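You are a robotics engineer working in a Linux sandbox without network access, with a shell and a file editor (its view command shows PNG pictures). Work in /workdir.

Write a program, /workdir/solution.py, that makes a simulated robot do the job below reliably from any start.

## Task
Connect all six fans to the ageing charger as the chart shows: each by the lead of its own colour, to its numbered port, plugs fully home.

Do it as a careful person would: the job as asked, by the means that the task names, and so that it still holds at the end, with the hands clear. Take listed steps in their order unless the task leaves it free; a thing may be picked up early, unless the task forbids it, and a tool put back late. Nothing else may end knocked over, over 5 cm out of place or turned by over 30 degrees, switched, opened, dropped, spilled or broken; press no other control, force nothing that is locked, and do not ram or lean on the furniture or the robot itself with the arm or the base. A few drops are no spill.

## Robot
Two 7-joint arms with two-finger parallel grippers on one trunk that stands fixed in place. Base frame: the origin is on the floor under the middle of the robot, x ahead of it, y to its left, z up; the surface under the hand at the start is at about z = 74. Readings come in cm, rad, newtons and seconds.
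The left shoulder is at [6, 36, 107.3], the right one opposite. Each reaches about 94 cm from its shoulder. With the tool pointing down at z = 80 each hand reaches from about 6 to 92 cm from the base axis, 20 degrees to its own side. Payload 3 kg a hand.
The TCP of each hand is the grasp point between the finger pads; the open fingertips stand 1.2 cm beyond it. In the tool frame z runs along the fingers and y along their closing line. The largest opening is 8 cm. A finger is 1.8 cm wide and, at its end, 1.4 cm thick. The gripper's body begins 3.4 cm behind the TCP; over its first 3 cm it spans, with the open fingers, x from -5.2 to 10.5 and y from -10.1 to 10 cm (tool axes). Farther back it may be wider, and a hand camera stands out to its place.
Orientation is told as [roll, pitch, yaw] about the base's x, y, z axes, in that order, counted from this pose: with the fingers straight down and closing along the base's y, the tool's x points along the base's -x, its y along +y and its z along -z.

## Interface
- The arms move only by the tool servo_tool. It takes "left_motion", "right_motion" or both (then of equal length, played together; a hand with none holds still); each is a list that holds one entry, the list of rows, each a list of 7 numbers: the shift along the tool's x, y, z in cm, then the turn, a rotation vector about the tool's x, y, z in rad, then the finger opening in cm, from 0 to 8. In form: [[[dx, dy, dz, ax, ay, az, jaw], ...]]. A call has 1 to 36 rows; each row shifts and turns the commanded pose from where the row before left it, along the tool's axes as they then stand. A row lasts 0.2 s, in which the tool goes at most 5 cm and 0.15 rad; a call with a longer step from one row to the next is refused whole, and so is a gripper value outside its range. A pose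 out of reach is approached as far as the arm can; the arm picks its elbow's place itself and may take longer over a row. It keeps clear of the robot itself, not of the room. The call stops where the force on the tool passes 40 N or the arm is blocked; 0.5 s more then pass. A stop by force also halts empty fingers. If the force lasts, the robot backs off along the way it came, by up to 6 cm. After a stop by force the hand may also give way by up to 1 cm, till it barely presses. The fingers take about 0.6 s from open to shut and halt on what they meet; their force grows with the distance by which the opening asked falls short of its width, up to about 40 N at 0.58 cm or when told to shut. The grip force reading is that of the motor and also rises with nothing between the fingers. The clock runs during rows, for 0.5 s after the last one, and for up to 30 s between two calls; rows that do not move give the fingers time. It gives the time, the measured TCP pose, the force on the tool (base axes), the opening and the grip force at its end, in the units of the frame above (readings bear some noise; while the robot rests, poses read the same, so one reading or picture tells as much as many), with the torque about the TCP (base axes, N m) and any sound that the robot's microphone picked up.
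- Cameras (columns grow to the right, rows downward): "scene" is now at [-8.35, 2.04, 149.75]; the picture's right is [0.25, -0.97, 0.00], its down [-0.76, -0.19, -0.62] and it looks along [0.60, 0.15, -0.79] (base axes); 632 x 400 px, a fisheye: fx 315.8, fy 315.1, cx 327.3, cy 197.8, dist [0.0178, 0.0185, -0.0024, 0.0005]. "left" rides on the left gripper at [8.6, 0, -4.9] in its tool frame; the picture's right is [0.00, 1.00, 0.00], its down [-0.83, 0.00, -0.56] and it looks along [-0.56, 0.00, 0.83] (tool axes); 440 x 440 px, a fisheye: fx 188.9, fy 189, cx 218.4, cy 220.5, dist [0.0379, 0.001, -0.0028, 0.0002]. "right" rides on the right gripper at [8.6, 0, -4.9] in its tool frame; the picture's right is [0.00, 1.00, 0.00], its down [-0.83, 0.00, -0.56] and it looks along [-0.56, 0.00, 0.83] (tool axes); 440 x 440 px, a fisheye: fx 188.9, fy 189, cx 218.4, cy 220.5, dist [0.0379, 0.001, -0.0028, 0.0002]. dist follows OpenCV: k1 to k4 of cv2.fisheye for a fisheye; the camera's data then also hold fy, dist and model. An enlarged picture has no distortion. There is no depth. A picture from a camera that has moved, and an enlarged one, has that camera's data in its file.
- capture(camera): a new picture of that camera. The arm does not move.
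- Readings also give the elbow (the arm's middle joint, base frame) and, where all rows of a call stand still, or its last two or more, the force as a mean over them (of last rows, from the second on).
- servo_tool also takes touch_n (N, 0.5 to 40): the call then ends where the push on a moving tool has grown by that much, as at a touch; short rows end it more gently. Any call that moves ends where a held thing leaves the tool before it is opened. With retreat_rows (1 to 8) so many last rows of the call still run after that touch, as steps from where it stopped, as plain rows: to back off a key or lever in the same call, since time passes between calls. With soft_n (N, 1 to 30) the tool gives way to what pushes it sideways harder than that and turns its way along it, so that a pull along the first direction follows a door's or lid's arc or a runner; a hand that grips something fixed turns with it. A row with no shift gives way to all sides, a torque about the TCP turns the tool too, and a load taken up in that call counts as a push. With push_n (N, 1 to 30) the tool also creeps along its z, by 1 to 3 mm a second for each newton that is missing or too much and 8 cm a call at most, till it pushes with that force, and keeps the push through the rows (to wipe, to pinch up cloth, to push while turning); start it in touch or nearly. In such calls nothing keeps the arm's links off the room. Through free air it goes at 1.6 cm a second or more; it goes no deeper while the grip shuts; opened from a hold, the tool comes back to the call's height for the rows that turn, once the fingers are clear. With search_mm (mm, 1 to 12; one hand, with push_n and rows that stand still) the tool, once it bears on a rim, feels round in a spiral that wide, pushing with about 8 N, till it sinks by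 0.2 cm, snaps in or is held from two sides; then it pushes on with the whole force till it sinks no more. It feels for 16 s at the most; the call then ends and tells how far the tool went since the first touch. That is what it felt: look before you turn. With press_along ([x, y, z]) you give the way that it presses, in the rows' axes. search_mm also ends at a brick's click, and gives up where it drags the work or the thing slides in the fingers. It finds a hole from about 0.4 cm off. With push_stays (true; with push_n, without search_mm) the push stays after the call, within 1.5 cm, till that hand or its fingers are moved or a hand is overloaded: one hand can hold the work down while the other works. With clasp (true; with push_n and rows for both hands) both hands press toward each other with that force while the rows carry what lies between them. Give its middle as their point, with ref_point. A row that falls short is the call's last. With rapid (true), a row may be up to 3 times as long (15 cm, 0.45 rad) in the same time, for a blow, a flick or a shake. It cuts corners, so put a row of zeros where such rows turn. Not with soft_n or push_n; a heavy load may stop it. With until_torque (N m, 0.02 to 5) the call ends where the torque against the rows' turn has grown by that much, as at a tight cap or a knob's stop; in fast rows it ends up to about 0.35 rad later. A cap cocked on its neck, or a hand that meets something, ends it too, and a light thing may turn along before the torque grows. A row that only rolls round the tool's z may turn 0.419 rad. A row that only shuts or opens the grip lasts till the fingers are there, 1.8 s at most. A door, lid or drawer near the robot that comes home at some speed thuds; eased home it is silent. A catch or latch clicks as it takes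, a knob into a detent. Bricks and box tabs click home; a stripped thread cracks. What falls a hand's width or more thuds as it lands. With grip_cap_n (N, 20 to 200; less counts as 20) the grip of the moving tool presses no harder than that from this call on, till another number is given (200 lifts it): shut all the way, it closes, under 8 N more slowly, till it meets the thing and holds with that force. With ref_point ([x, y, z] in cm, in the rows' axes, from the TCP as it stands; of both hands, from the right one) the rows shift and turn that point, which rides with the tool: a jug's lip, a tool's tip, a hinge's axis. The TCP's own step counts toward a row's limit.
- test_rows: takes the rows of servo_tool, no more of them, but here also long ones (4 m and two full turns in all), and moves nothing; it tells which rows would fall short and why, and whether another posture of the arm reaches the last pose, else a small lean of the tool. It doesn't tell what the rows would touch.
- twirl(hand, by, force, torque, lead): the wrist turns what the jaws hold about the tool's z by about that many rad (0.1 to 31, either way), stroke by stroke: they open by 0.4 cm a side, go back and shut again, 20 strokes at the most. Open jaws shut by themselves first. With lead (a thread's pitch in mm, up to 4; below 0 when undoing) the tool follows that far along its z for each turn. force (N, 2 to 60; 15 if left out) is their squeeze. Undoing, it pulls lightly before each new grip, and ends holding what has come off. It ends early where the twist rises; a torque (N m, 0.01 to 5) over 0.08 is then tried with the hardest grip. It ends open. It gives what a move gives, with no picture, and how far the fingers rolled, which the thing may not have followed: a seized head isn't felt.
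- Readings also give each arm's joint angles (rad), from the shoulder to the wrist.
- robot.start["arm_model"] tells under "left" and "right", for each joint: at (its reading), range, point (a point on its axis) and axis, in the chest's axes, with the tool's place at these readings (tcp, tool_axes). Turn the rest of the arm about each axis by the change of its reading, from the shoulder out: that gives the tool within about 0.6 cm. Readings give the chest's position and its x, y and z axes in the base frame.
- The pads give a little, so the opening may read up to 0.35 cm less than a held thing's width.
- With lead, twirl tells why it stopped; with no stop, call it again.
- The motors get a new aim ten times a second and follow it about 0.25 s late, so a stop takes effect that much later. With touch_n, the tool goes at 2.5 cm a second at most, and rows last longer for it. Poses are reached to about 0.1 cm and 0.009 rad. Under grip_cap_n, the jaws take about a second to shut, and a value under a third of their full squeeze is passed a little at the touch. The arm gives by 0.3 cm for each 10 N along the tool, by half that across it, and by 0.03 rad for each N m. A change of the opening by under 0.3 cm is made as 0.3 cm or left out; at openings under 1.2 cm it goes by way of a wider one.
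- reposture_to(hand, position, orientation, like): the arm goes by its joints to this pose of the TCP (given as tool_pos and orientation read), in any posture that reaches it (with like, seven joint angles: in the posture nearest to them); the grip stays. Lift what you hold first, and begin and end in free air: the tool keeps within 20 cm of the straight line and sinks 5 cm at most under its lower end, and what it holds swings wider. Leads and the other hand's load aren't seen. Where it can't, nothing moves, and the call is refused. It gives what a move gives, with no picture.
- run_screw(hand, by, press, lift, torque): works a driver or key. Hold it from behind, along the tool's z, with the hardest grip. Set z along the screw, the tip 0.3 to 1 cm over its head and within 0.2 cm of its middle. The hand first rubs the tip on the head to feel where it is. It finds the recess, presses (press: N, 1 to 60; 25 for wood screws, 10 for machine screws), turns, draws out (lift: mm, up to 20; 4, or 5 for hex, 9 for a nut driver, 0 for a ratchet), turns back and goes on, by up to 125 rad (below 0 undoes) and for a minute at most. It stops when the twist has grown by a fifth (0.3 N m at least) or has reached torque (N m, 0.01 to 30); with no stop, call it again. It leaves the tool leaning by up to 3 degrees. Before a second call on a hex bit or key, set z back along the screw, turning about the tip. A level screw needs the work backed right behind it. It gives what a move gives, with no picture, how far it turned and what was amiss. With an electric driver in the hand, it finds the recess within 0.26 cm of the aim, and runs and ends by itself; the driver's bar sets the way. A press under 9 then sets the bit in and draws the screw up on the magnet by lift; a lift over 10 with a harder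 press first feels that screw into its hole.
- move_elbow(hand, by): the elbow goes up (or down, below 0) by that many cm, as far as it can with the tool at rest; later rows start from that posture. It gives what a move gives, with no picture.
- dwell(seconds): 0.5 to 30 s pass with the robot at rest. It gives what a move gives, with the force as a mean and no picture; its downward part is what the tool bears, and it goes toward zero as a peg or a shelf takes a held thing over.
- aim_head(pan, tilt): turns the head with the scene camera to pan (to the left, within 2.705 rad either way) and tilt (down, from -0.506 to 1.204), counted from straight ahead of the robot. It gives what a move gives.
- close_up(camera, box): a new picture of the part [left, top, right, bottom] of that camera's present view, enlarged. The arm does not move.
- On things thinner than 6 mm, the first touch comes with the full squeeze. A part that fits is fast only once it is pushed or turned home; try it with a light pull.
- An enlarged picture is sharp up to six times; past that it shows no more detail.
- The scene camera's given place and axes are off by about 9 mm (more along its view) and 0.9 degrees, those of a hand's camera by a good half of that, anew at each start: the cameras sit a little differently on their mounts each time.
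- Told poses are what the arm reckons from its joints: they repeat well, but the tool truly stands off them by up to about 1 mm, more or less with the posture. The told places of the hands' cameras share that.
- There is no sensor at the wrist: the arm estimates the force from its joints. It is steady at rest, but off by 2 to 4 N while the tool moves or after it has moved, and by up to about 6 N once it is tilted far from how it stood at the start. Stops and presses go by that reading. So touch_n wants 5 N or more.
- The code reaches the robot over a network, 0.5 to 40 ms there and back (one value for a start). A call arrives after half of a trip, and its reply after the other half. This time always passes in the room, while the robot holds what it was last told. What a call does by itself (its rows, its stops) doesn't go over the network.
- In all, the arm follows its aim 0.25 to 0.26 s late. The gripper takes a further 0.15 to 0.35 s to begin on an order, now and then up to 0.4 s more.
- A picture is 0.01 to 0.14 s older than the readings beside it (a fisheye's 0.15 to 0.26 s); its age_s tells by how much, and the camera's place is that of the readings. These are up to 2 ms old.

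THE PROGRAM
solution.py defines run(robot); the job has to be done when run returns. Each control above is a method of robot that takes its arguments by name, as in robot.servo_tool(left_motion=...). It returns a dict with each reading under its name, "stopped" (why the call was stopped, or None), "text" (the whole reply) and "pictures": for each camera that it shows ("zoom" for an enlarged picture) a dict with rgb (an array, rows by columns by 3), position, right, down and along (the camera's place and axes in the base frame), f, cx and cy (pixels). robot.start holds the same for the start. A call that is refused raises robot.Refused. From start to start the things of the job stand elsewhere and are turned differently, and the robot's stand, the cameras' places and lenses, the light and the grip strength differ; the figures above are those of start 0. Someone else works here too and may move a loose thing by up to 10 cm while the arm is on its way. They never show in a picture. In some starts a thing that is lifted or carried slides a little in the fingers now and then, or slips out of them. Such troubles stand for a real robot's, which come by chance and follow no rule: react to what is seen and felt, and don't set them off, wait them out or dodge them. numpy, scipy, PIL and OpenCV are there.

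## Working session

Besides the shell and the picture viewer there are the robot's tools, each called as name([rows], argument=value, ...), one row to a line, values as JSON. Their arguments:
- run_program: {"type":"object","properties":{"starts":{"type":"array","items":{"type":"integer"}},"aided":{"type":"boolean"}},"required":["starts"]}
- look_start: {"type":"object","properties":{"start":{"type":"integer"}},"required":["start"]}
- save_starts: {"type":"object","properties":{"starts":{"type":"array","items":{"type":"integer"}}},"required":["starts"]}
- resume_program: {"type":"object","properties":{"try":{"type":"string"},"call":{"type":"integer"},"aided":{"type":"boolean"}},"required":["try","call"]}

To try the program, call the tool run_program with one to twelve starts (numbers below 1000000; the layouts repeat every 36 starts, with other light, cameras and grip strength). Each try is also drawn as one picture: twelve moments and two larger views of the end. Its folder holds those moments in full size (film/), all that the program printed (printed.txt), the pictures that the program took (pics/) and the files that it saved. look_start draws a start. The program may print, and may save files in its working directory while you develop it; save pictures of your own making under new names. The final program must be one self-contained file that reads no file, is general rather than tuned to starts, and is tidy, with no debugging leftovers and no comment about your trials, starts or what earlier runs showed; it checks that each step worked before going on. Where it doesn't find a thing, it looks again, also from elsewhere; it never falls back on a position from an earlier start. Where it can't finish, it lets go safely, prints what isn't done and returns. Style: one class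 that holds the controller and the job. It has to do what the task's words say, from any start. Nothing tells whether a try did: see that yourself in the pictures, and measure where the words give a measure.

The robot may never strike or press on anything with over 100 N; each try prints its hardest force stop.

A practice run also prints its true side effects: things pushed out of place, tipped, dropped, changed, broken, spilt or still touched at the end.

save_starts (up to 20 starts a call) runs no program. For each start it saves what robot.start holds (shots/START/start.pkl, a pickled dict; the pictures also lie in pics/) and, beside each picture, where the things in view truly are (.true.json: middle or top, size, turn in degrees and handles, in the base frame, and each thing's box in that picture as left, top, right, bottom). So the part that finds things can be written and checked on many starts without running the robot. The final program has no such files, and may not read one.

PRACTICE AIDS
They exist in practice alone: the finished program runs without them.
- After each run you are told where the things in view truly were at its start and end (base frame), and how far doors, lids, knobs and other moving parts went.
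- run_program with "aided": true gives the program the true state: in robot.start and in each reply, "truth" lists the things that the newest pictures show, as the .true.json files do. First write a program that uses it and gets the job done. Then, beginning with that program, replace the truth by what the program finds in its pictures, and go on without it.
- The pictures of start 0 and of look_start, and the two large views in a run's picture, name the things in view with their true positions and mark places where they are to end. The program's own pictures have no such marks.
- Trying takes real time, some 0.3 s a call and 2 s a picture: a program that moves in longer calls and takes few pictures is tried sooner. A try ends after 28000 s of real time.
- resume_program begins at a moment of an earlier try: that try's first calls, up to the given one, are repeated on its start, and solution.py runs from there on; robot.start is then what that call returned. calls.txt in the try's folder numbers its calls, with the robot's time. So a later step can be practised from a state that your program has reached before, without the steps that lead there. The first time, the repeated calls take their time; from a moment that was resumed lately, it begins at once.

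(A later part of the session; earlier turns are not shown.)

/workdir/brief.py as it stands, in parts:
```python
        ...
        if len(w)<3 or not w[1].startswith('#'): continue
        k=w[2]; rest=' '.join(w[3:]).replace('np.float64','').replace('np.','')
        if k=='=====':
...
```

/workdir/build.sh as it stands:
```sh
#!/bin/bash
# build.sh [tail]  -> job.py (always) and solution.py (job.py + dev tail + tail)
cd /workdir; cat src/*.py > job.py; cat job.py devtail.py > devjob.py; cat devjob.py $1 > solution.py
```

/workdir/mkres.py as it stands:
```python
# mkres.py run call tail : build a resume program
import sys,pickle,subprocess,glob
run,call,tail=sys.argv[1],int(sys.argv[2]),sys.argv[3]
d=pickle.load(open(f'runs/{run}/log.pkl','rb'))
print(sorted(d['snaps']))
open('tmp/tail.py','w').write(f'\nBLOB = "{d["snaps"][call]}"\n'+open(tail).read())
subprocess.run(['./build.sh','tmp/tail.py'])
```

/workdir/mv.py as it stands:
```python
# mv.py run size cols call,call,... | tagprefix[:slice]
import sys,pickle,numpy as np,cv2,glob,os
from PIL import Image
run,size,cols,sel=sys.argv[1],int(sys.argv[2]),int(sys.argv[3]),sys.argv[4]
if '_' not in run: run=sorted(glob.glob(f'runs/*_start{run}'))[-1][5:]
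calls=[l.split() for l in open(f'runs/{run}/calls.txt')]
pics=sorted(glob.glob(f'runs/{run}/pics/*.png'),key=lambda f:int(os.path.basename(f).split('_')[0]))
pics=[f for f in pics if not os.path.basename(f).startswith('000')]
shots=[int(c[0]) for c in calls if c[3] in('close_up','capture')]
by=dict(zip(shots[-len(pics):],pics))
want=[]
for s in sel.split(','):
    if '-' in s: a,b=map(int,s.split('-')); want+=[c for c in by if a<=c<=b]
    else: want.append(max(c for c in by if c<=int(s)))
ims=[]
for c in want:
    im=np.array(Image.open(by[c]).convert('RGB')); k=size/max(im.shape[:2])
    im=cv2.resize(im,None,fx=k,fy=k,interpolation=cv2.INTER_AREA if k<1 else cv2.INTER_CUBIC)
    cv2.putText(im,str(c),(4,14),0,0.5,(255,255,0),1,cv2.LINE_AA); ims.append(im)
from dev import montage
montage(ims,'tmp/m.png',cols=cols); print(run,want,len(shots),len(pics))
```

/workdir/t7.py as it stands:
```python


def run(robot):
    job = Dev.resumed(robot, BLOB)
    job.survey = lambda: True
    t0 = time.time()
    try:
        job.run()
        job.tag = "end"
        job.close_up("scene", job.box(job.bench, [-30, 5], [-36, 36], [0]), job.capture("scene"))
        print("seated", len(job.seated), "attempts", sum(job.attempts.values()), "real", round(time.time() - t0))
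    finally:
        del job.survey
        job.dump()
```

```bash
cd /workdir && python3 brief.py -a 46 | cut -c1-300; python3 mkres.py 029_start48 400 t7.py
```

```text
## 032_start46
#272 green W L s0.99 @-4.1 4.8 0.4 rpy 0.0 0.0 1.2 | g 5.2 -4.0 0.1 INDIRECT skew-1.1 anchor -18 -4 18 entry 0.0 1.0 w0.19 | lay -13.3 8.1 1.1 [PADS 0.93 0.00] [PADS 0.91 0.00] [PADS 0.80 0.00] [PADS 0.60 0.00] [#323 heard thud]
#331 green W
#342 white W L s0.99 @-7.9 -10.4 0.4 rpy 0.1 0.0 0.5 | g -0.0 -1.8 0.1 w1.52 unhook-1.9 | h s0.90 1.91 -0.92 rpy -0.00 -0.00 -0.01 | p 0.16 0.16 17N ok
#371 blue W L s0.94 @-5.8 22.0 0.4 rpy -0.0 0.0 -0.4 | g 0.9 -1.8 0.1 skew0.1 entry -0.5 0.0 w1.52 unhook-2.8 | h s0.97 2.06 -0.91 rpy -0.00 -0.00 -0.05 | lay -7.5 22.7 -0.3
#400 blue W L s0.86 @-2.6 22.9 0.3 rpy -0.3 0.0 0.3 | g 4.3 -5.0 0.1 INDIRECT anchor -20 15 18 entry 0.0 1.0 w0.19 unhook-1.3 | lay -12.5 28.6 0.5
#428 blue W L s0.99 @-6.2 29.5 0.8 rpy 1.6 0.0 -0.5 | g 2.0 -0.5 0.1 INDIRECT anchor -22 20 18 tangled entry -0.5 0.5 [#443 stop row 2 ( LIMIT None]
#447 blue W L s1.00 @-6.2 29.5 0.8 rpy -1.6 0.0 -0.5 | g 2.1 -1.8 0.1 INDIRECT anchor -22 20 18 tangled entry 0.0 0.0 [#464 stop row 9 ( touch 7] w0.78 unhook-1.7 | lay -8.6 38.9 0.5
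#472 pink W R s0.95 @-3.7 -30.6 0.4 rpy -0.1 -0.0 -0.0 | g 3.7 -4.0 0.1 INDIRECT anchor -22 -35 18 entry 1.0 -1.0 [#492 stop row 7 ( touch 7] down -0.07 -0.00 0.20 w0.15 unhook-4.5 | lay -11.2 -27.5 0.5 [#495 stop row 10 (right hand): the held thing left the tool; the comm]
#500 pink W R s0.89 @-5.4 -29.7 0.8 rpy -0.0 0.3 -0.1 | g 2.0 -0.5 0.7 INDIRECT anchor -23 -35 18 entry -0.0 -1.5 w1.49 | lay -9.1 -24.3 0.6 [#525 stop row 9 ( touch 7]
#529 pink W R s0.99 @-7.9 -23.7 1.0 rpy -0.0 0.4 0.9 | g 2.3 -1.8 1.5 INDIRECT skew-0.2 anchor -24 -33 18 entry 0.0 0.0 w1.49 | lay -11.0 -14.1 0.9
#556 pink W R s1.00 @-9.8 -12.5 1.0 rpy -0.2 0.3 1.2 | g 2.3 -1.2 0.9 INDIRECT skew-0.2 anchor -18 -28 18 w1.49 | lay -13.7 -11.1 1.2 [#573 stop row 9 ( touch 7] [PADS 0.62 0.00]
#598 green W L s0.94 @-24.9 31.5 0.9 rpy 0.9 -0.1 2.5 | g 3.2 -0.5 0.2 INDIRECT skew0.6 anchor -24 14 18 tangled w0.78 | lay -24.9 38.8 1.2 [#616 fell short left [-3.674 -1.655 4.03 ] [ 0.012 -0.058 1.128] [ 0.7 -0.7 0.5]]
#620 green W [#622 fell short left [-4.639 -2.123 0.159] [ 0.093 -0.059 1.458] [ 0.3 -1.9 0.6]] [#625 fell short left [-4.05 0.237 0.12 ] [ 0.092 -0.057 1.441] [ 0.7 -0.5 0.3]] [#628 fell short left [ 5.176 -2.551 -0.765] [ 0.092 -0.057 1.441] [-0.1 -0.2 0.3] [#631 fell short left [-3.197 9.835 0.07
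#647 blue W [#649 fell short left [-25.777 -0.426 -0.404] [ 0.1 -0.084 1.443] [-0.7 -0.9 0.1]] [#652 fell short left [-27.274 0.545 -0.253] [ 0.1 -0.084 1.443] [-0.7 -1. 0.1]] [#655 fell short left [-18.142 -2.253 -1.17 ] [ 0.1 -0.084 1.443] [-0.7 -0.9 0.1]] [#658 fell short left [-26.565 10.123 -0.
#666 pink W [#668 fell short left [ -5.81 -16.71 -16.72] [-0.009 -0.097 1.463] [-1.4 -1.6 -0.] R s1.00 @-13.0 -10.1 1.0 rpy -0.2 0.3 1.5 | g -0.0 -1.8 1.0 w1.58 | h s1.00 1.67 -0.75 rpy -0.19 0.00 0.02 | p -0.73 -0.73 14N FAIL | h s0.62 1.39 -0.76 rpy -0.18 -0.01 0.01 | lay -13.1 -11.5 1.5
#699 pink W R s0.99 @-12.7 -9.5 0.9 rpy -0.2 0.3 1.6 | g 2.0 -0.5 0.7 INDIRECT anchor -8 -26 18 w1.52 | lay -15.7 -10.2 1.2 [PADS 0.88 0.00] [#726 fell short left [-28.213 20.805 -1.899] [ 0.091 -0.086 1.454] [-0.1 -1.2 0.] [#729 fell short left [-28.213 12.805 -1.899] [ 0.091 -0.086 1.454] [ 0. -1.
#750 yellow N R s0.85 @-1.1 21.3 4.9 rpy 0.1 -0.1 0.1
#758 green N R s0.59 @-0.9 14.4 4.9 rpy -0.2 -0.0 -0.0
#766 blue N [#769 fell short left [-28.884 9.815 1.185] [ 0.091 -0.086 1.454] [-0.2 -1.4 0.2]] [#772 fell short left [-26.796 9.815 -3.548] [ 0.091 -0.086 1.454] [-0.2 -1.3 0.2] [#775 fell short left [-20.177 7.745 0.311] [ 0.091 -0.086 1.454] [-0.2 -1.3 0.2]] [#778 fell short left [-18.533 9.186 -4
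#789 blue N [#791 fell short left [-19.888 8.604 -6.502] [ 0.091 -0.086 1.454] [-0.1 -1.3 0.3] [#794 fell short left [-26.057 2.004 -5.883] [ 0.091 -0.086 1.454] [-0.2 -1.5 0.2] [#797 fell short left [-20.185 5.029 -6.472] [ 0.091 -0.086 1.454] [-0.3 -1.3 0.3] [#800 fell short left [-18.466 21.315 -
#802 blue N [#804 fell short left [-19.924 8.321 -2.729] [ 0.091 -0.086 1.454] [-0.2 -1.4 0.3] [#807 fell short left [-25.894 1.921 -2.13 ] [ 0.091 -0.086 1.454] [-0.2 -1.3 0.3] [#810 fell short left [-20.122 5.511 -2.71 ] [ 0.091 -0.086 1.454] [-0.2 -1.4 0.4] [#813 fell short left [-18.466 21.315 -
#815 blue N [#817 fell short left [-19.852 8.886 -10.274] [ 0.091 -0.086 1.454] [-0.2 -1.3 0.] [#820 fell short left [-19.653 9.186 -10.294] [ 0.091 -0.086 1.454] [-0.3 -1.3 0.] [#823 fell short left [ -4.112 4.43 -11.854] [ 0.091 -0.086 1.454] [-0.2 -1.3 0.3] [#826 fell short left [-18.447 25.469 -
#836 green W [#838 fell short left [ -5.68 -16.8 -16.27] [-0.009 -0.098 1.454] [ 0.5 -1.8 -1.3] [#840 fell short right [ 0.306 -13.503 2.576] [ 0.019 0.018 -0.001] [ 1.2 -6.9 -1] [#843 fell short right [ 0.107 -13.403 2.595] [ 0.019 0.018 -0.001] [ 1.2 -6.9 -1] [#846 fell short right [ 9.254 -16.184
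#859 pink W R s1.00 @-15.2 -9.5 0.9 rpy -0.1 0.3 1.6 | g -0.0 -1.8 1.0 w1.52 | h s1.00 1.66 -0.79 rpy -0.01 -0.02 0.05 | p 0.03 0.04 16N ok
#887 blue N [#889 fell short right [-0.12 0.58 0.86] [-0.013 0.002 0.002] [ 1.9 1.7 -1.1]] [#891 fell short left [-25.357 7.8 2.117] [ 0.084 -0.097 1.451] [-0.3 -0.4 -0.2]] [#894 fell short left [-24.659 2.12 2.057] [ 0.084 -0.097 1.451] [ 0.2 0.2 -0.9]] [#897 fell short left [-22.817 3.551 -2.66 ] 
#908 green W [#910 fell short left [ -4.73 -17.53 -9.01] [-0.024 -0.11 1.454] [-0.8 -1.6 0.9]] [#912 fell short right [ 0.968 -12.301 2.087] [ 0.074 0.014 -0.019] [ 1.9 -26.7 1] [#915 fell short right [ 0.868 -12.501 2.097] [ 0.074 0.014 -0.019] [ 1.9 -26.7 1] [#918 fell short right [ 10.015 -15.283
#931 blue N [#933 fell short right [ 0.34 65.12 -12.79] [ 0.08 -0.082 -0.009] [ 3.5 -28. -0.4] [#935 fell short left [-17.957 8.145 1.023] [ 0.065 -0.056 1.494] [-2.9 27.9 -1.4] [#938 fell short left [-16.378 9.077 3.126] [ 0.065 -0.056 1.494] [-2.9 27.9 -1.3] [#941 fell short left [-16.386 21.306 -
#949 green W [#950 stop row 11 LIMIT None] [#952 stop row 4 ( LIMIT None] [#954 stop row 4 ( LIMIT None] [#956 stop row 3 ( LIMIT None] R s0.56 @-26.6 38.4 0.9 rpy 1.1 -0.2 2.3 | g 2.3 -1.8 0.3 INDIRECT [#958 stop row 3 ( LIMIT None] anchor -21 21 18 tangled entry 1.0 -0.0 [#960 stop row 6 ( LIMIT N
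#964 green W [#965 stop row 4 ( LIMIT None] [#967 stop row 3 ( LIMIT None] [#969 stop row 3 ( LIMIT None] [#972 fell short right [1.026 0.012 0.553] [-0.009 0.048 -0.036] [22.5 6.9 5.3]] R s0.72 @-26.6 39.1 0.7 rpy -1.6 -0.1 2.2 | g 3.5 -3.0 0.1 INDIRECT skew0.1 [#974 stop row 3 ( LIMIT None] anchor
#980 blue N [#982 fell short right [ 0.74 -0.11 -0.72] [ 0.007 -0.012 0.014] [-0.7 0.4 0.2]] [#984 fell short left [-26.518 9.275 4.505] [ 0.012 -0.004 1.685] [ 0.1 -1.8 -0.2] [#987 fell short left [-25.771 9.708 2.923] [ 0.012 -0.004 1.685] [ 0.1 -1.8 -0.2] [#990 fell short left [-15.776 26.986 -8.
#997 green W [#998 stop row 15 LIMIT None] [#1000 stop row 3 ( LIMIT None] [#1002 stop row 3 ( LIMIT None] [#1004 stop row 4 ( LIMIT None] R s0.62 @-26.0 38.6 2.1 rpy 1.5 -0.3 2.2 | g 5.0 -0.5 1.2 INDIRECT skew-0.3 [#1006 stop row 3 ( LIMIT None] anchor -21 21 18 tangled [#1008 stop row 3 ( LIMIT No
#1012 blue N [#1014 fell short right [ 1.2 -0.08 -0.6 ] [ 0.011 -0.022 0.023] [ 0.6 0.8 -1.1]] [#1016 fell short left [-26.676 12.467 -3.268] [-0.02 0.056 1.833] [ 0. -0.5 0.3]] [#1019 fell short left [-25.356 12.859 2.63 ] [-0.02 0.056 1.833] [ 0. -0.6 0.3]] [#1022 fell short left [-20.753 10.092 -
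#1048 blue N
#1060 green W R s0.93 @-26.6 38.9 0.9 rpy -1.5 -0.1 2.2 | g 4.1 -5.0 0.1 INDIRECT skew0.1 anchor -21 21 18 tangled w0.22 | lay -17.5 36.3 1.2
#1082 blue N L s0.69 @-0.9 28.5 4.9 rpy 0.4 0.0 0.0
#1097 blue W L s1.00 @-7.1 40.2 0.6 rpy 0.0 0.2 0.9 | g 2.0 -0.5 0.4 INDIRECT anchor -16 23 18 w1.52 | lay -9.6 41.4 0.8
#1118 blue W L s1.00 @-8.9 41.7 0.7 rpy -0.0 0.2 0.9 | g -0.0 -1.8 0.7 w1.52 | h s1.00 1.82 -0.88 rpy -0.00 -0.02 0.02 | p -0.14 0.07 22N ok
#1148 green W L s0.91 @-16.8 41.8 0.8 rpy -1.5 0.0 1.9 | g 2.2 -0.5 0.1 INDIRECT anchor -18 24 18 tangled w0.78 | lay -7.4 41.8 0.5
#1169 green W L s0.99 @-5.9 41.4 0.4 rpy 0.0 0.0 1.3 | g -0.0 -1.8 0.1 w1.52 | h s0.97 1.86 -1.00 rpy 0.01 -0.01 -0.04 | p -0.33 -0.14 27N FAIL [press grew 0.09 snap] [press yeln 0.08] [press yelw -0.74]
[29, 54, 79, 104, 130, 156, 182, 207, 233, 264, 293, 320, 340, 367, 400, 430, 440, 448, 456, 464, 472, 480, 488, 496, 504, 513, 521, 529, 537, 545]
```

resume_program(try="runs/029_start48", call=400)

```text
start 48: the program ran to its end; ended at 825 s after 198 calls; force stops 0; side effects: none; picture: runs/033_start48/film.png
truly, at the start (base frame, cm): blue charge lead middle [42.9, 23.6, 74.3]; blue wide plug middle [56.9, 25.1, 74.4], turned -75.0 degrees; blue narrow plug middle [55.4, 29.1, 74.4], turned -81.0 degrees; yellow charge lead middle [44.1, 23.3, 74.2]; yellow wide plug middle [54.8, 14.1, 74.4], turned -121.0 degrees; yellow narrow plug middle [56.7, 17.7, 74.4], turned -122.0 degrees; green charge lead middle [46.1, 4.9, 74.2]; green wide plug middle [60.0, 4.5, 74.4], turned -83.0 degrees; green narrow plug middle [59.5, 8.5, 74.4], turned -83.0 degrees; purple charge lead middle [49.8, -7.7, 74.2]; purple wide plug middle [63.2,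 -4.2, 74.4], turned -84.0 degrees; purple narrow plug middle [63.6, -8.2, 74.4], turned -84.0 degrees; white charge lead middle [48.0, -22.5, 74.3]; white wide plug middle [59.4, -14.5, 74.4], turned -68.0 degrees; white narrow plug middle [61.0, -17.8, 74.4], turned -69.0 degrees; pink charge lead middle [46.6, -20.9, 74.3]
truly, at the end (base frame, cm): blue charge lead middle [54.7, 18.1, 75.9]; blue wide plug middle [66.7, 6.5, 78.0], turned -91.0 degrees; blue narrow plug middle [66.9, 30.4, 79.0], turned -89.0 degrees; yellow charge lead middle [54.4, 12.1, 75.9]; yellow wide plug middle [66.7, 0.5, 78.0], turned -90.0 degrees; yellow narrow plug middle [66.8, 23.4, 79.0], turned -89.0 degrees; green charge lead middle [53.9, 10.0, 75.7]; green wide plug middle [66.7, 9.5, 78.0], turned -90.0 degrees; green narrow plug middle [66.7, 16.5, 79.0], turned -90.0 degrees; purple charge lead middle [53.5, -9.2, 75.6]; purple wide plug middle [66.8, -5.5, 78.0], turned -90.0 degrees; purple narrow plug middle [66.9, -12.4, 79.0], turned -90.0 degrees; white charge lead middle [54.8, -7.0, 76.4]; white wide plug middle [66.7, 3.5, 78.0], turned -90.0 degrees; white narrow plug middle [66.8, -19.6, 79.0], turned -91.0 degrees; pink charge lead middle [57.8, -13.3, 77.3]
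All six fans are connected as the chart shows.
seated 12 attempts 17 real 354
```

```bash
cd /workdir && python3 brief.py -a 48 | cut -c1-300
```

```text
## 033_start48
#400 pink W R s0.86 @-7.1 -26.3 0.4 rpy -0.0 0.0 -1.1 | g 2.9 -1.2 0.1 INDIRECT skew0.6 anchor -25 -19 18 entry 0.0 0.5 w1.54 unhook-3.8 | lay -11.7 -29.3 -0.7
#431 pink W R s0.87 @-10.2 -30.7 0.4 rpy -0.0 0.0 -2.0 | g 2.5 0.9 0.1 INDIRECT skew0.3 anchor -19 -14 18 w1.51 | lay -13.4 -32.6 -1.2
#452 pink W R s0.99 @-13.5 -32.2 0.4 rpy -0.0 0.0 -1.6 | g -0.0 -1.8 0.1 w1.51 | h s1.00 1.75 -0.91 rpy -0.00 -0.02 -0.02 | p -0.22 -0.10 27N FAIL [press pinw 0.14 snap] 
     #496 seat green n s0.99 -0.15 -0.03 -0.13 -0.01 -0.00 
     #509 seat pink n s0.91 -0.28 0.15 -0.01 -0.01 -0.10 [press blun 0.05] [press purw -0.63] [press pinn 0.09] 
     #564 seat pink n s1.00 -0.27 0.09 -0.02 -0.02 -0.01 [press grew 0.05] 
     #595 seat pink n s1.00 -0.27 0.09 0.00 -0.01 -0.01
```

```bash
cd /workdir && awk '{n=substr($2,2)+0; if ((n>=272 && n<=331) || (n>=598 && n<=632)) print}' runs/032_start46/notes.txt | sed 's/np.float64//g' | cut -c1-190; python3 mv.py 032_start46 400 4 276-330
```

```text
358 #272 ===== ('green', 'wide') 129.89 139.61
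366 #280 inspect ('green', 'wide') left 0.991 [-4.127  4.764  0.409] [0.029 0.02  1.151]
366 #280 grip ((5.21), -4.0, (0.05), (5.66), False, array([ 0.006, -0.035, -1.149]))
370 #282 anchor [-18.5  -4. ] 17.75 False
370 #282 entry [0. 1.]
389 #298 down [ 0.064 -0.044  0.03 ] [ 0.046 -0.016  0.01 ]
390 #299 took 0.19 [ 2.065  0.911 -0.869]
390 #299 unhook 0.0
392 #300 lay [-13.347   8.062   1.4  ] 1.06
403 #307 pads [0.933 0.   ] [33.399 32.647 29.882]
406 #310 pads [0.913 0.   ] [33.091 33.024 31.172]
410 #313 pads [0.803 0.   ] [39.784 39.127 37.292]
414 #316 pads [0.596 0.   ] [40.119 38.997 37.492]
423 #322 seat ('blue', 'narrow') 1.0 [ 0.09  -0.026  0.022] [ 0.002 -0.016 -0.012]
423 #322 seat ('green', 'narrow') 1.0 [ 0.076  0.01  -0.042] [-0.021 -0.    -0.007]
423 #322 seat ('yellow', 'narrow') 1.0 [ 0.067 -0.029 -0.067] [0.01  0.001 0.028]
426 #323 heard thud
431 #327 seat ('yellow', 'wide') 1.0 [ 0.073 -0.039 -0.07 ] [-0.005 -0.018 -0.003]
431 #327 seat ('purple', 'wide') 1.0 [ 0.027 -0.024 -0.068] [-0.02   0.034 -0.086]
436 #331 seat ('white', 'narrow') 1.0 [ 0.035 -0.096 -0.044] [0.023 0.015 0.003]
436 #331 seat ('pink', 'narrow') 1.0 [0.101 0.003 0.01 ] [0.001 0.01  0.001]
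436 #331 seat ('purple', 'narrow') 1.0 [-0.095 -0.014  0.056] [ 0.052 -0.032 -0.05 ]
436 #331 ===== ('green', 'wide') 138.99 133.1
788 #598 seat ('white', 'narrow') 1.0 [ 0.03  -0.079 -0.045] [-0.002  0.01   0.003]
788 #598 seat ('pink', 'narrow') 1.0 [0.09  0.08  0.012] [ 0.006  0.008 -0.006]
788 #598 seat ('purple', 'narrow') 1.0 [-0.103 -0.004  0.046] [ 0.033 -0.025 -0.04 ]
788 #598 ===== ('green', 'wide') 138.7 132.99
804 #607 inspect ('green', 'wide') left 0.94 [-24.869  31.481   0.921] [ 0.946 -0.096  2.492]
804 #607 grip ((3.18), -0.5, (0.2), (5.25), False, array([-0.656,  0.628,  0.61 ]))
807 #609 anchor [-23.75  14.25] 18.0 True
807 #609 entry None
816 #612 down [-0.046 -0.067  0.123] [-0.039 -0.051 -0.027]
817 #613 took 0.78 [ 0.35   0.    -0.493]
817 #613 unhook 0.0
819 #614 lay [-24.929  38.79    1.4  ] 1.2
824 #616 fell short left [-3.674 -1.655  4.03 ] [ 0.012 -0.058  1.128] [ 0.7 -0.7  0.5]
827 #620 pads [0. 0.] [78.711 74.39  72.146]
827 #620 ===== ('green', 'wide') 139.4 139.5
831 #622 fell short left [-4.639 -2.123  0.159] [ 0.093 -0.059  1.458] [ 0.3 -1.9  0.6]
833 #625 fell short left [-4.05   0.237  0.12 ] [ 0.092 -0.057  1.441] [ 0.7 -0.5  0.3]
836 #628 fell short left [ 5.176 -2.551 -0.765] [ 0.092 -0.057  1.441] [-0.1 -0.2  0.3]
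838 #631 fell short left [-3.197  9.835  0.075] [ 0.092 -0.057  1.441] [ 0.4 -1.3 -0.1]
838 #632 inspect ('green', 'wide') left 1.0 [-25.028  36.376   0.699] [-1.536 -0.17   2.247]
838 #632 grip ((2.83), -0.5, (0.25), (3.07), False, array([ 1.414,  0.589, -0.058]))
032_start46 [276, 278, 280, 282, 307, 310, 313, 316, 320, 322, 325, 327, 329] 343 281
```

View /workdir/tmp/m.png

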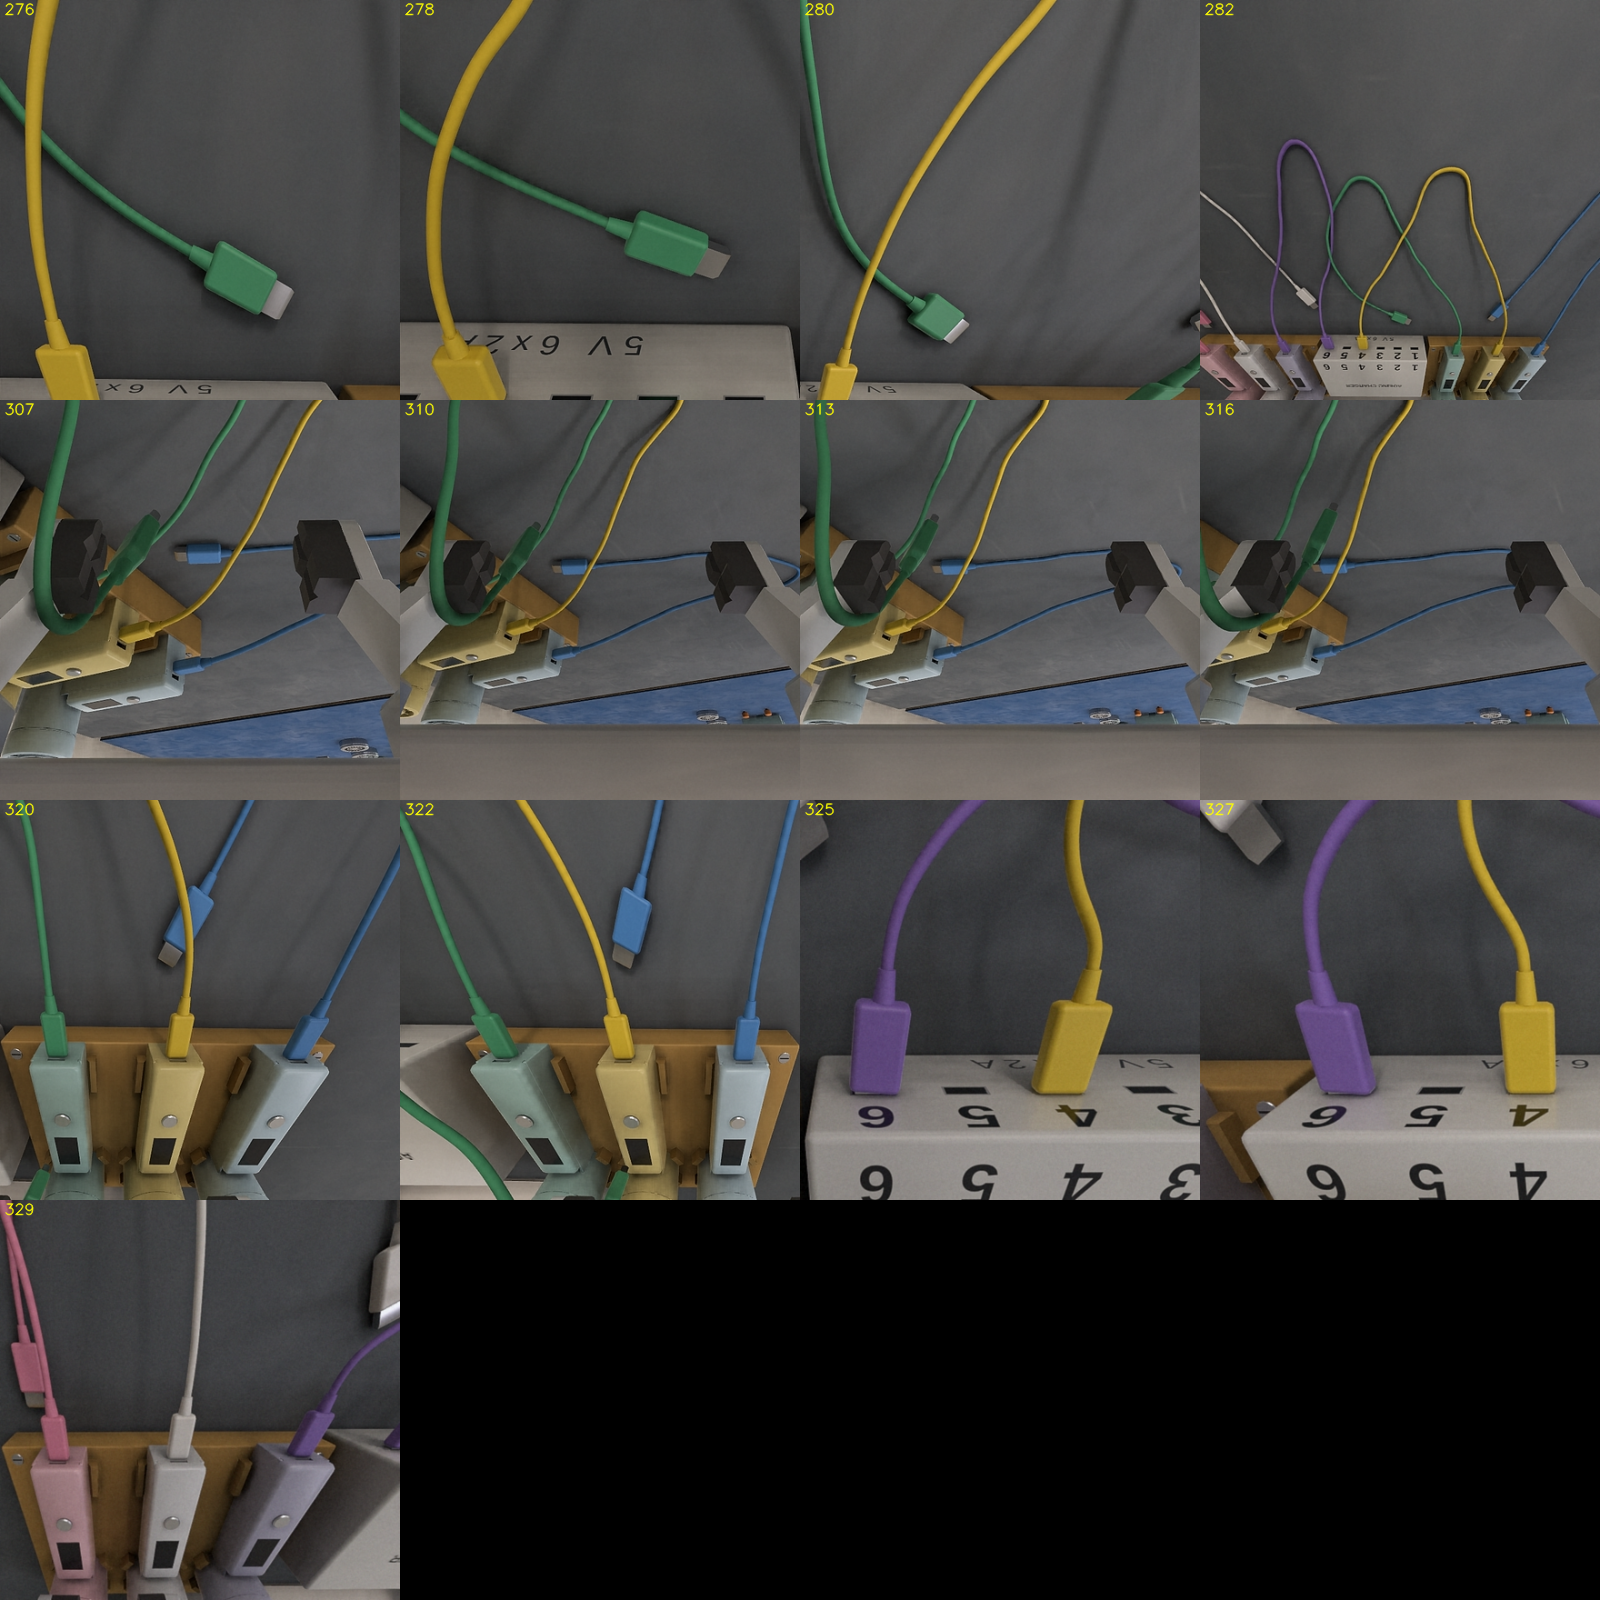

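```bash
cd /workdir; ls; wc -l src/*.py; cat src/00_head.py src/10_arms.py
```

```text
ba0.py
base.py
body.py
brief.py
build.sh
dev.py
devjob.py
devtail.py
ed.py
job.py
lv.py
mkres.py
mv.py
pics
runs
shots
show.py
solution.py
src
start0
t1.py
t2.py
t3.py
t4.py
t5.py
t6.py
t7.py
tmp
   82 src/00_head.py
  187 src/10_arms.py
  187 src/20_survey.py
  166 src/30_find.py
  127 src/40_fit.py
  262 src/50_grasp.py
  182 src/60_insert.py
  131 src/70_job.py
 1324 total
"""Connects six fans to the ageing charger, as the chart behind it shows.

Lengths are in cm. Poses are 4 x 4 matrices with x ahead, y to the left and z up:
the bench's origin lies on the table under the middle of the charger's face, a hand's at its
TCP, a port's in its mouth and a plug's in the middle of its body, with x toward the metal.
"""
import collections
import functools
import itertools

import cv2
import numpy as np
from scipy import ndimage
from scipy.optimize import least_squares, linear_sum_assignment
from scipy.spatial.transform import Rotation

HANDS = ("left", "right")
SIDE = {"left": 1, "right": -1}
TOOL_AXES = np.diag([-1.0, 1.0, -1.0])
TABLE_Z = 74.0
FINGER_TIP, FINGER_WIDTH, FINGER_THICKNESS, PAD_TOP = 1.2, 1.8, 1.65, 0.6
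ENDS = ("wide", "narrow")
PLUG_SIZE = {"wide": (2.6, 1.6, 0.8), "narrow": (2.35, 1.2, 0.65)}
ROUNDING = 0.15
METAL = {"wide": 0.9, "narrow": 0.65}
RECESS = {"wide": 0.0, "narrow": 0.15}
LEAD_COLOURS = {"blue": (0.8, 1.3, 1.85), "yellow": (2.4, 2.0, 0.58), "green": (0.8, 1.55, 1.1),
                "purple": (1.38, 1.02, 1.7), "white": (2.5, 2.35, 2.2), "pink": (2.2, 1.33, 1.5)}
COLOURS = tuple(LEAD_COLOURS)
BARE, ITSELF, UNSEEN = -1, -2, -3
PORT_SIZE = {"wide": (1.33, 0.58), "narrow": (0.96, 0.38)}
CHARGER_PORTS = [(0.0, y, 4.0) for y in (7.5, 4.5, 1.5, -1.5, -4.5, -7.5)]
FAN_PORTS = [(0.0, y, 5.0) for y in (28.5, 21.5, 14.5, -14.5, -21.5, -28.5)]
CHART_X = 15.0
DIGITS = ("15982 99993 24994 02995 02996 01898 01899 01799", "49960 99794 98395 22594 02980 18920 49854 69999",
          "49961 99695 33496 00993 11497 79199 59799 17994", "18981 29991 39891 58593 86593 98896 66798 00295",
          "99992 89662 79651 69796 23198 79289 59798 16884", "48861 88694 98152 99772 79797 79298 59698 17994")
HEAD_VIEWS = ((0.0, 0.8), (0.3, 0.75), (-0.3, 0.75), (0.0, 0.55), (0.0, 1.0))
CHARGER_VIEWS = ((23, -0.2, 0.7), (18, 0.4, 0.65), (15, -0.2, 1.0), (18, -0.9, 0.65), (27, -0.3, 0.8), (21, 0.1, 0.55), (30, 0, 0.7))
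RACK_VIEWS = ((17, 0, 0.6), (20, -0.3, 0.6), (14, 0.2, 0.7))
WRIST_REACH = 70.5
SAFE_HEIGHT, CARRY_HEIGHT, LAY_HEIGHT = 10.5, 8.0, 1.4
STILL = 4
CELL = 0.12
LOW_TIP, HIGH_TIP = 0.12, 0.42
REAR_HOLD = -1.8
SKEWS = (0, 0.15, -0.15, 0.3, -0.3, 0.6, -0.6, 0.85, -0.85, 1.1, -1.1)
ATTEMPTS, ROUNDS = 16, 12


def pose(x=0.0, y=0.0, z=0.0, roll=0.0, pitch=0.0, yaw=0.0):
    matrix = np.eye(4)
    matrix[:3, :3] = Rotation.from_euler("xyz", [roll, pitch, yaw]).as_matrix()
    matrix[:3, 3] = x, y, z
    return matrix


def angles(matrix):
    return Rotation.from_matrix(matrix[:3, :3]).as_euler("xyz")


def placed(matrix, points):
    return np.asarray(points, float) @ matrix[:3, :3].T + matrix[:3, 3]


def inverse(matrix):
    return np.linalg.inv(matrix)


def lifted(matrix, height):
    """The pose, raised to at least that height over the table."""
    return pose(z=max(0, TABLE_Z + height - matrix[2, 3])) @ matrix


def levelled(matrix, height):
    """The pose, set upright at that height over the table."""
    return pose(*matrix[:2, 3], TABLE_Z + height, yaw=angles(matrix)[2])


def grid(*axes):
    return np.stack(np.meshgrid(*axes, indexing="ij"), -1)


class ChargerJob:
    def __init__(self, robot):
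        self.robot = robot
        self.state = robot.start
        self.aim = {hand: self.hand_pose(hand) for hand in HANDS}
        self.jaw = {hand: 8.0 for hand in HANDS}
        self.snapped = self.in_doubt = False
        self.shoulders = {hand: np.add(robot.start["chest position"], robot.start["arm_model"][hand]["point"][0]) for hand in HANDS}
        self.lens = {hand: robot.start["pictures"][hand] for hand in HANDS}
        self.mount = {hand: inverse(self.aim[hand]) @ self.told_pose(self.lens[hand]) for hand in HANDS}
        self.mount_error = {camera: np.eye(4) for camera in HANDS + ("scene",)}
        self.balance = {camera: np.ones(3, np.float32) for camera in self.mount_error}
        self.bench = None
        self.benches = {}
        self.ports = {}
        self.plugs = {}
        self.seated = set()
        self.barred = collections.defaultdict(list)
        self.attempts = collections.Counter()
        self.missed = collections.defaultdict(list)
        self.awkward = collections.defaultdict(list)
        self.presses = collections.Counter()
        self.slack = {}
        self.chart = {}
        self.active = None

    # ---------------------------------------------------------------- arms

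    def call(self, control, **arguments):
        self.state = getattr(self.robot, control)(**arguments)
        self.snapped |= "snap" in str(self.state.get("heard"))
        self.in_doubt |= "pop" in str(self.state.get("heard"))
        return self.state["stopped"]

    def hand_pose(self, hand):
        return pose(*self.state[hand + "_tool_pos"], *self.state[hand + "_orientation"])

    def force(self, hand):
        return np.array(self.state[hand + "_ft_force"])

    def rows(self, hand, targets, step, turn):
        here, rows = self.aim[hand].copy(), []
        for target in targets:
            shift = target[:3, 3] - here[:3, 3]
            spin = Rotation.from_matrix(here[:3, :3].T @ target[:3, :3]).as_rotvec()
            count = int(max(1, np.ceil(np.linalg.norm(shift) / step), np.ceil(np.linalg.norm(spin) / turn)))
            axes = here[:3, :3]
            for _ in range(count):
                rows.append([*(TOOL_AXES @ axes.T @ shift / count), *(TOOL_AXES @ spin / count), self.jaw[hand]])
                axes = axes @ Rotation.from_rotvec(spin / count).as_matrix()
            here = target
        return [[float(value) for value in row] for row in rows]

    def move(self, hand, *targets, jaw=None, step=4.8, turn=0.145, settle=0, pressing=False, **options):
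        """Moves through the poses; returns why it was stopped, or None."""
        if jaw is not None:
            self.jaw[hand] = float(np.clip(jaw, 0, 8))
        rows = self.rows(hand, targets, step, turn) + [[0.0] * 6 + [self.jaw[hand]]] * settle
        for first in range(0, len(rows), 36):
            stopped = self.call("servo_tool", **{hand + "_motion": [rows[first:first + 36]]}, **options)
            if stopped:
                if "blocked" in stopped:
                    self.call("move_elbow", hand=hand, by=20)
                self.aim[hand] = self.hand_pose(hand)
                return stopped
        if targets:
            self.aim[hand] = targets[-1]
        if pressing or self.arrived(hand):
            return None
        self.call("dwell", seconds=1)
        if self.arrived(hand):
            return None
        self.note("fell short", hand, (inverse(self.aim[hand]) @ self.hand_pose(hand))[:3, 3], angles(inverse(self.aim[hand]) @ self.hand_pose(hand)), self.force(hand))
        self.aim[hand] = self.hand_pose(hand)
        return "fell short"

    def arrived(self, hand):
        off = inverse(self.aim[hand]) @ self.hand_pose(hand)
        return np.linalg.norm(off[:3, 3]) < 0.85 and np.linalg.norm(angles(off)) < 0.04

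    def overreach(self, hand, target):
        """By how much the wrist would have to go beyond its easy reach for this pose."""
        x, y, z = placed(inverse(target), self.shoulders[hand]) - [0, 0, 20.7]
        return np.hypot(np.hypot(x, y) - 8.8, z) - WRIST_REACH

    def wrist_turns(self, hand, target):
        """Whether the last joint's range allows this heading of the hand."""
        x, y, _ = target[:3, 3] - self.shoulders[hand]
        return -3.0 < (angles(target)[2] - np.arctan2(y, x)) * SIDE[hand] < 1.9

    def within_reach(self, hand, target):
        """The pose, drawn toward the arm's own side of the trunk as far as its reach asks."""
        while self.overreach(hand, target) > 0 and target[0, 3] > 30:
            target = pose(-0.4, 0.2 * SIDE[hand]) @ target
        return target

    def set_jaw(self, hand, opening):
        self.move(hand, jaw=opening, settle=1, pressing=True)
        return self.state[hand + "_grip_width"]

    def ease_open(self, hand, opening):
        """Opens the fingers in small steps; returns why they were stopped, or None."""
        width = self.state[hand + "_grip_width"]
        for step in np.linspace(width, opening, max(1, int((opening - width) / 0.45)) + 1)[1:]:
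            if stopped := self.move(hand, jaw=step, settle=1, pressing=True):
                return stopped
        return None

    def raised(self, hand, height):
        return lifted(self.aim[hand], height)

    def park(self, hand):
        self.move(hand, self.raised(hand, 17), pose(44, 47 * SIDE[hand], TABLE_Z + 26))
        if self.active == hand:
            self.active = None

    def use(self, hand):
        if self.active not in (None, hand):
            self.park(self.active)
        self.active = hand
        self.bench = self.benches.get(hand, self.bench)

    # ---------------------------------------------------------------- cameras

    @staticmethod
    def told_pose(picture):
        matrix = np.eye(4)
        axes = np.array([picture["right"], picture["down"], picture["along"]], float).T
        matrix[:3, :3] = Rotation.from_matrix(axes).as_matrix()
        matrix[:3, 3] = picture["position"]
        return matrix

    def as_view(self, camera, picture):
        view = dict(picture, camera=camera, told=self.told_pose(picture))
        view["pose"] = view["told"] @ self.mount_error[camera]
        if camera in HANDS:
            view["hand"] = view["told"] @ inverse(self.mount[camera])
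        return view

    def capture(self, camera):
        return self.as_view(camera, self.robot.capture(camera=camera)["pictures"][camera])

    def close_up(self, camera, points, whole=None):
        """An enlarged view of the part of the room that holds these points."""
        if whole is None:
            whole = dict(self.lens[camera], pose=self.hand_pose(camera) @ self.mount[camera] @ self.mount_error[camera])
        pixels = self.project(whole, np.reshape(points, (-1, 3)))
        size = np.array(whole["rgb"].shape[1::-1])
        low = np.clip(np.floor(pixels.min(0)), 0, size - 24)
        high = np.clip(np.ceil(pixels.max(0)), low + 23, size - 1)
        reply = self.robot.close_up(camera=camera, box=[int(value) for value in (*low, *high)])
        return self.as_view(camera, reply["pictures"]["zoom"])

    @staticmethod
    def project(view, points):
        local = (np.asarray(points, float) - view["pose"][:3, 3]) @ view["pose"][:3, :3]
        if view.get("model") == "fisheye":
            across = np.maximum(np.linalg.norm(local[..., :2], axis=-1), 1e-9)
            angle = np.arctan2(across, local[..., 2])
            scale = angle * np.polyval([*view["dist"][::-1], 1], angle ** 2) / across
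        else:
            scale = 1 / np.maximum(local[..., 2], 1e-3)
        return local[..., :2] * scale[..., None] * [view["f"], view.get("fy", view["f"])] + [view["cx"], view["cy"]]

    @staticmethod
    def on_plane(view, pixels, point, normal):
        """Where the rays through these pixels of an enlarged view meet a plane."""
        pixels = np.asarray(pixels, float)
        local = np.concatenate([(pixels - [view["cx"], view["cy"]]) / view["f"], np.ones_like(pixels[..., :1])], -1)
        rays, origin = local @ view["pose"][:3, :3].T, view["pose"][:3, 3]
        return origin + rays * (((point - origin) @ normal) / (rays @ normal))[..., None]

    @staticmethod
    def sample(image, pixels, outside=0.0):
        pixels = np.asarray(pixels, np.float32)
        flat = pixels.reshape(-1, pixels.shape[-2], 2)
        values = cv2.remap(image, flat[..., 0], flat[..., 1], cv2.INTER_LINEAR, borderValue=(outside,) * 3)
        return values.reshape(pixels.shape[:-1] + image.shape[2:])

    def seen_at(self, view, points, image=None, outside=0.0):
        image = view["rgb"].astype(np.float32) if image is None else image
        return self.sample(image, self.project(view, points), outside)

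    @staticmethod
    def box(frame, xs, ys, zs):
        return placed(frame, grid(xs, ys, zs).reshape(-1, 3))
```

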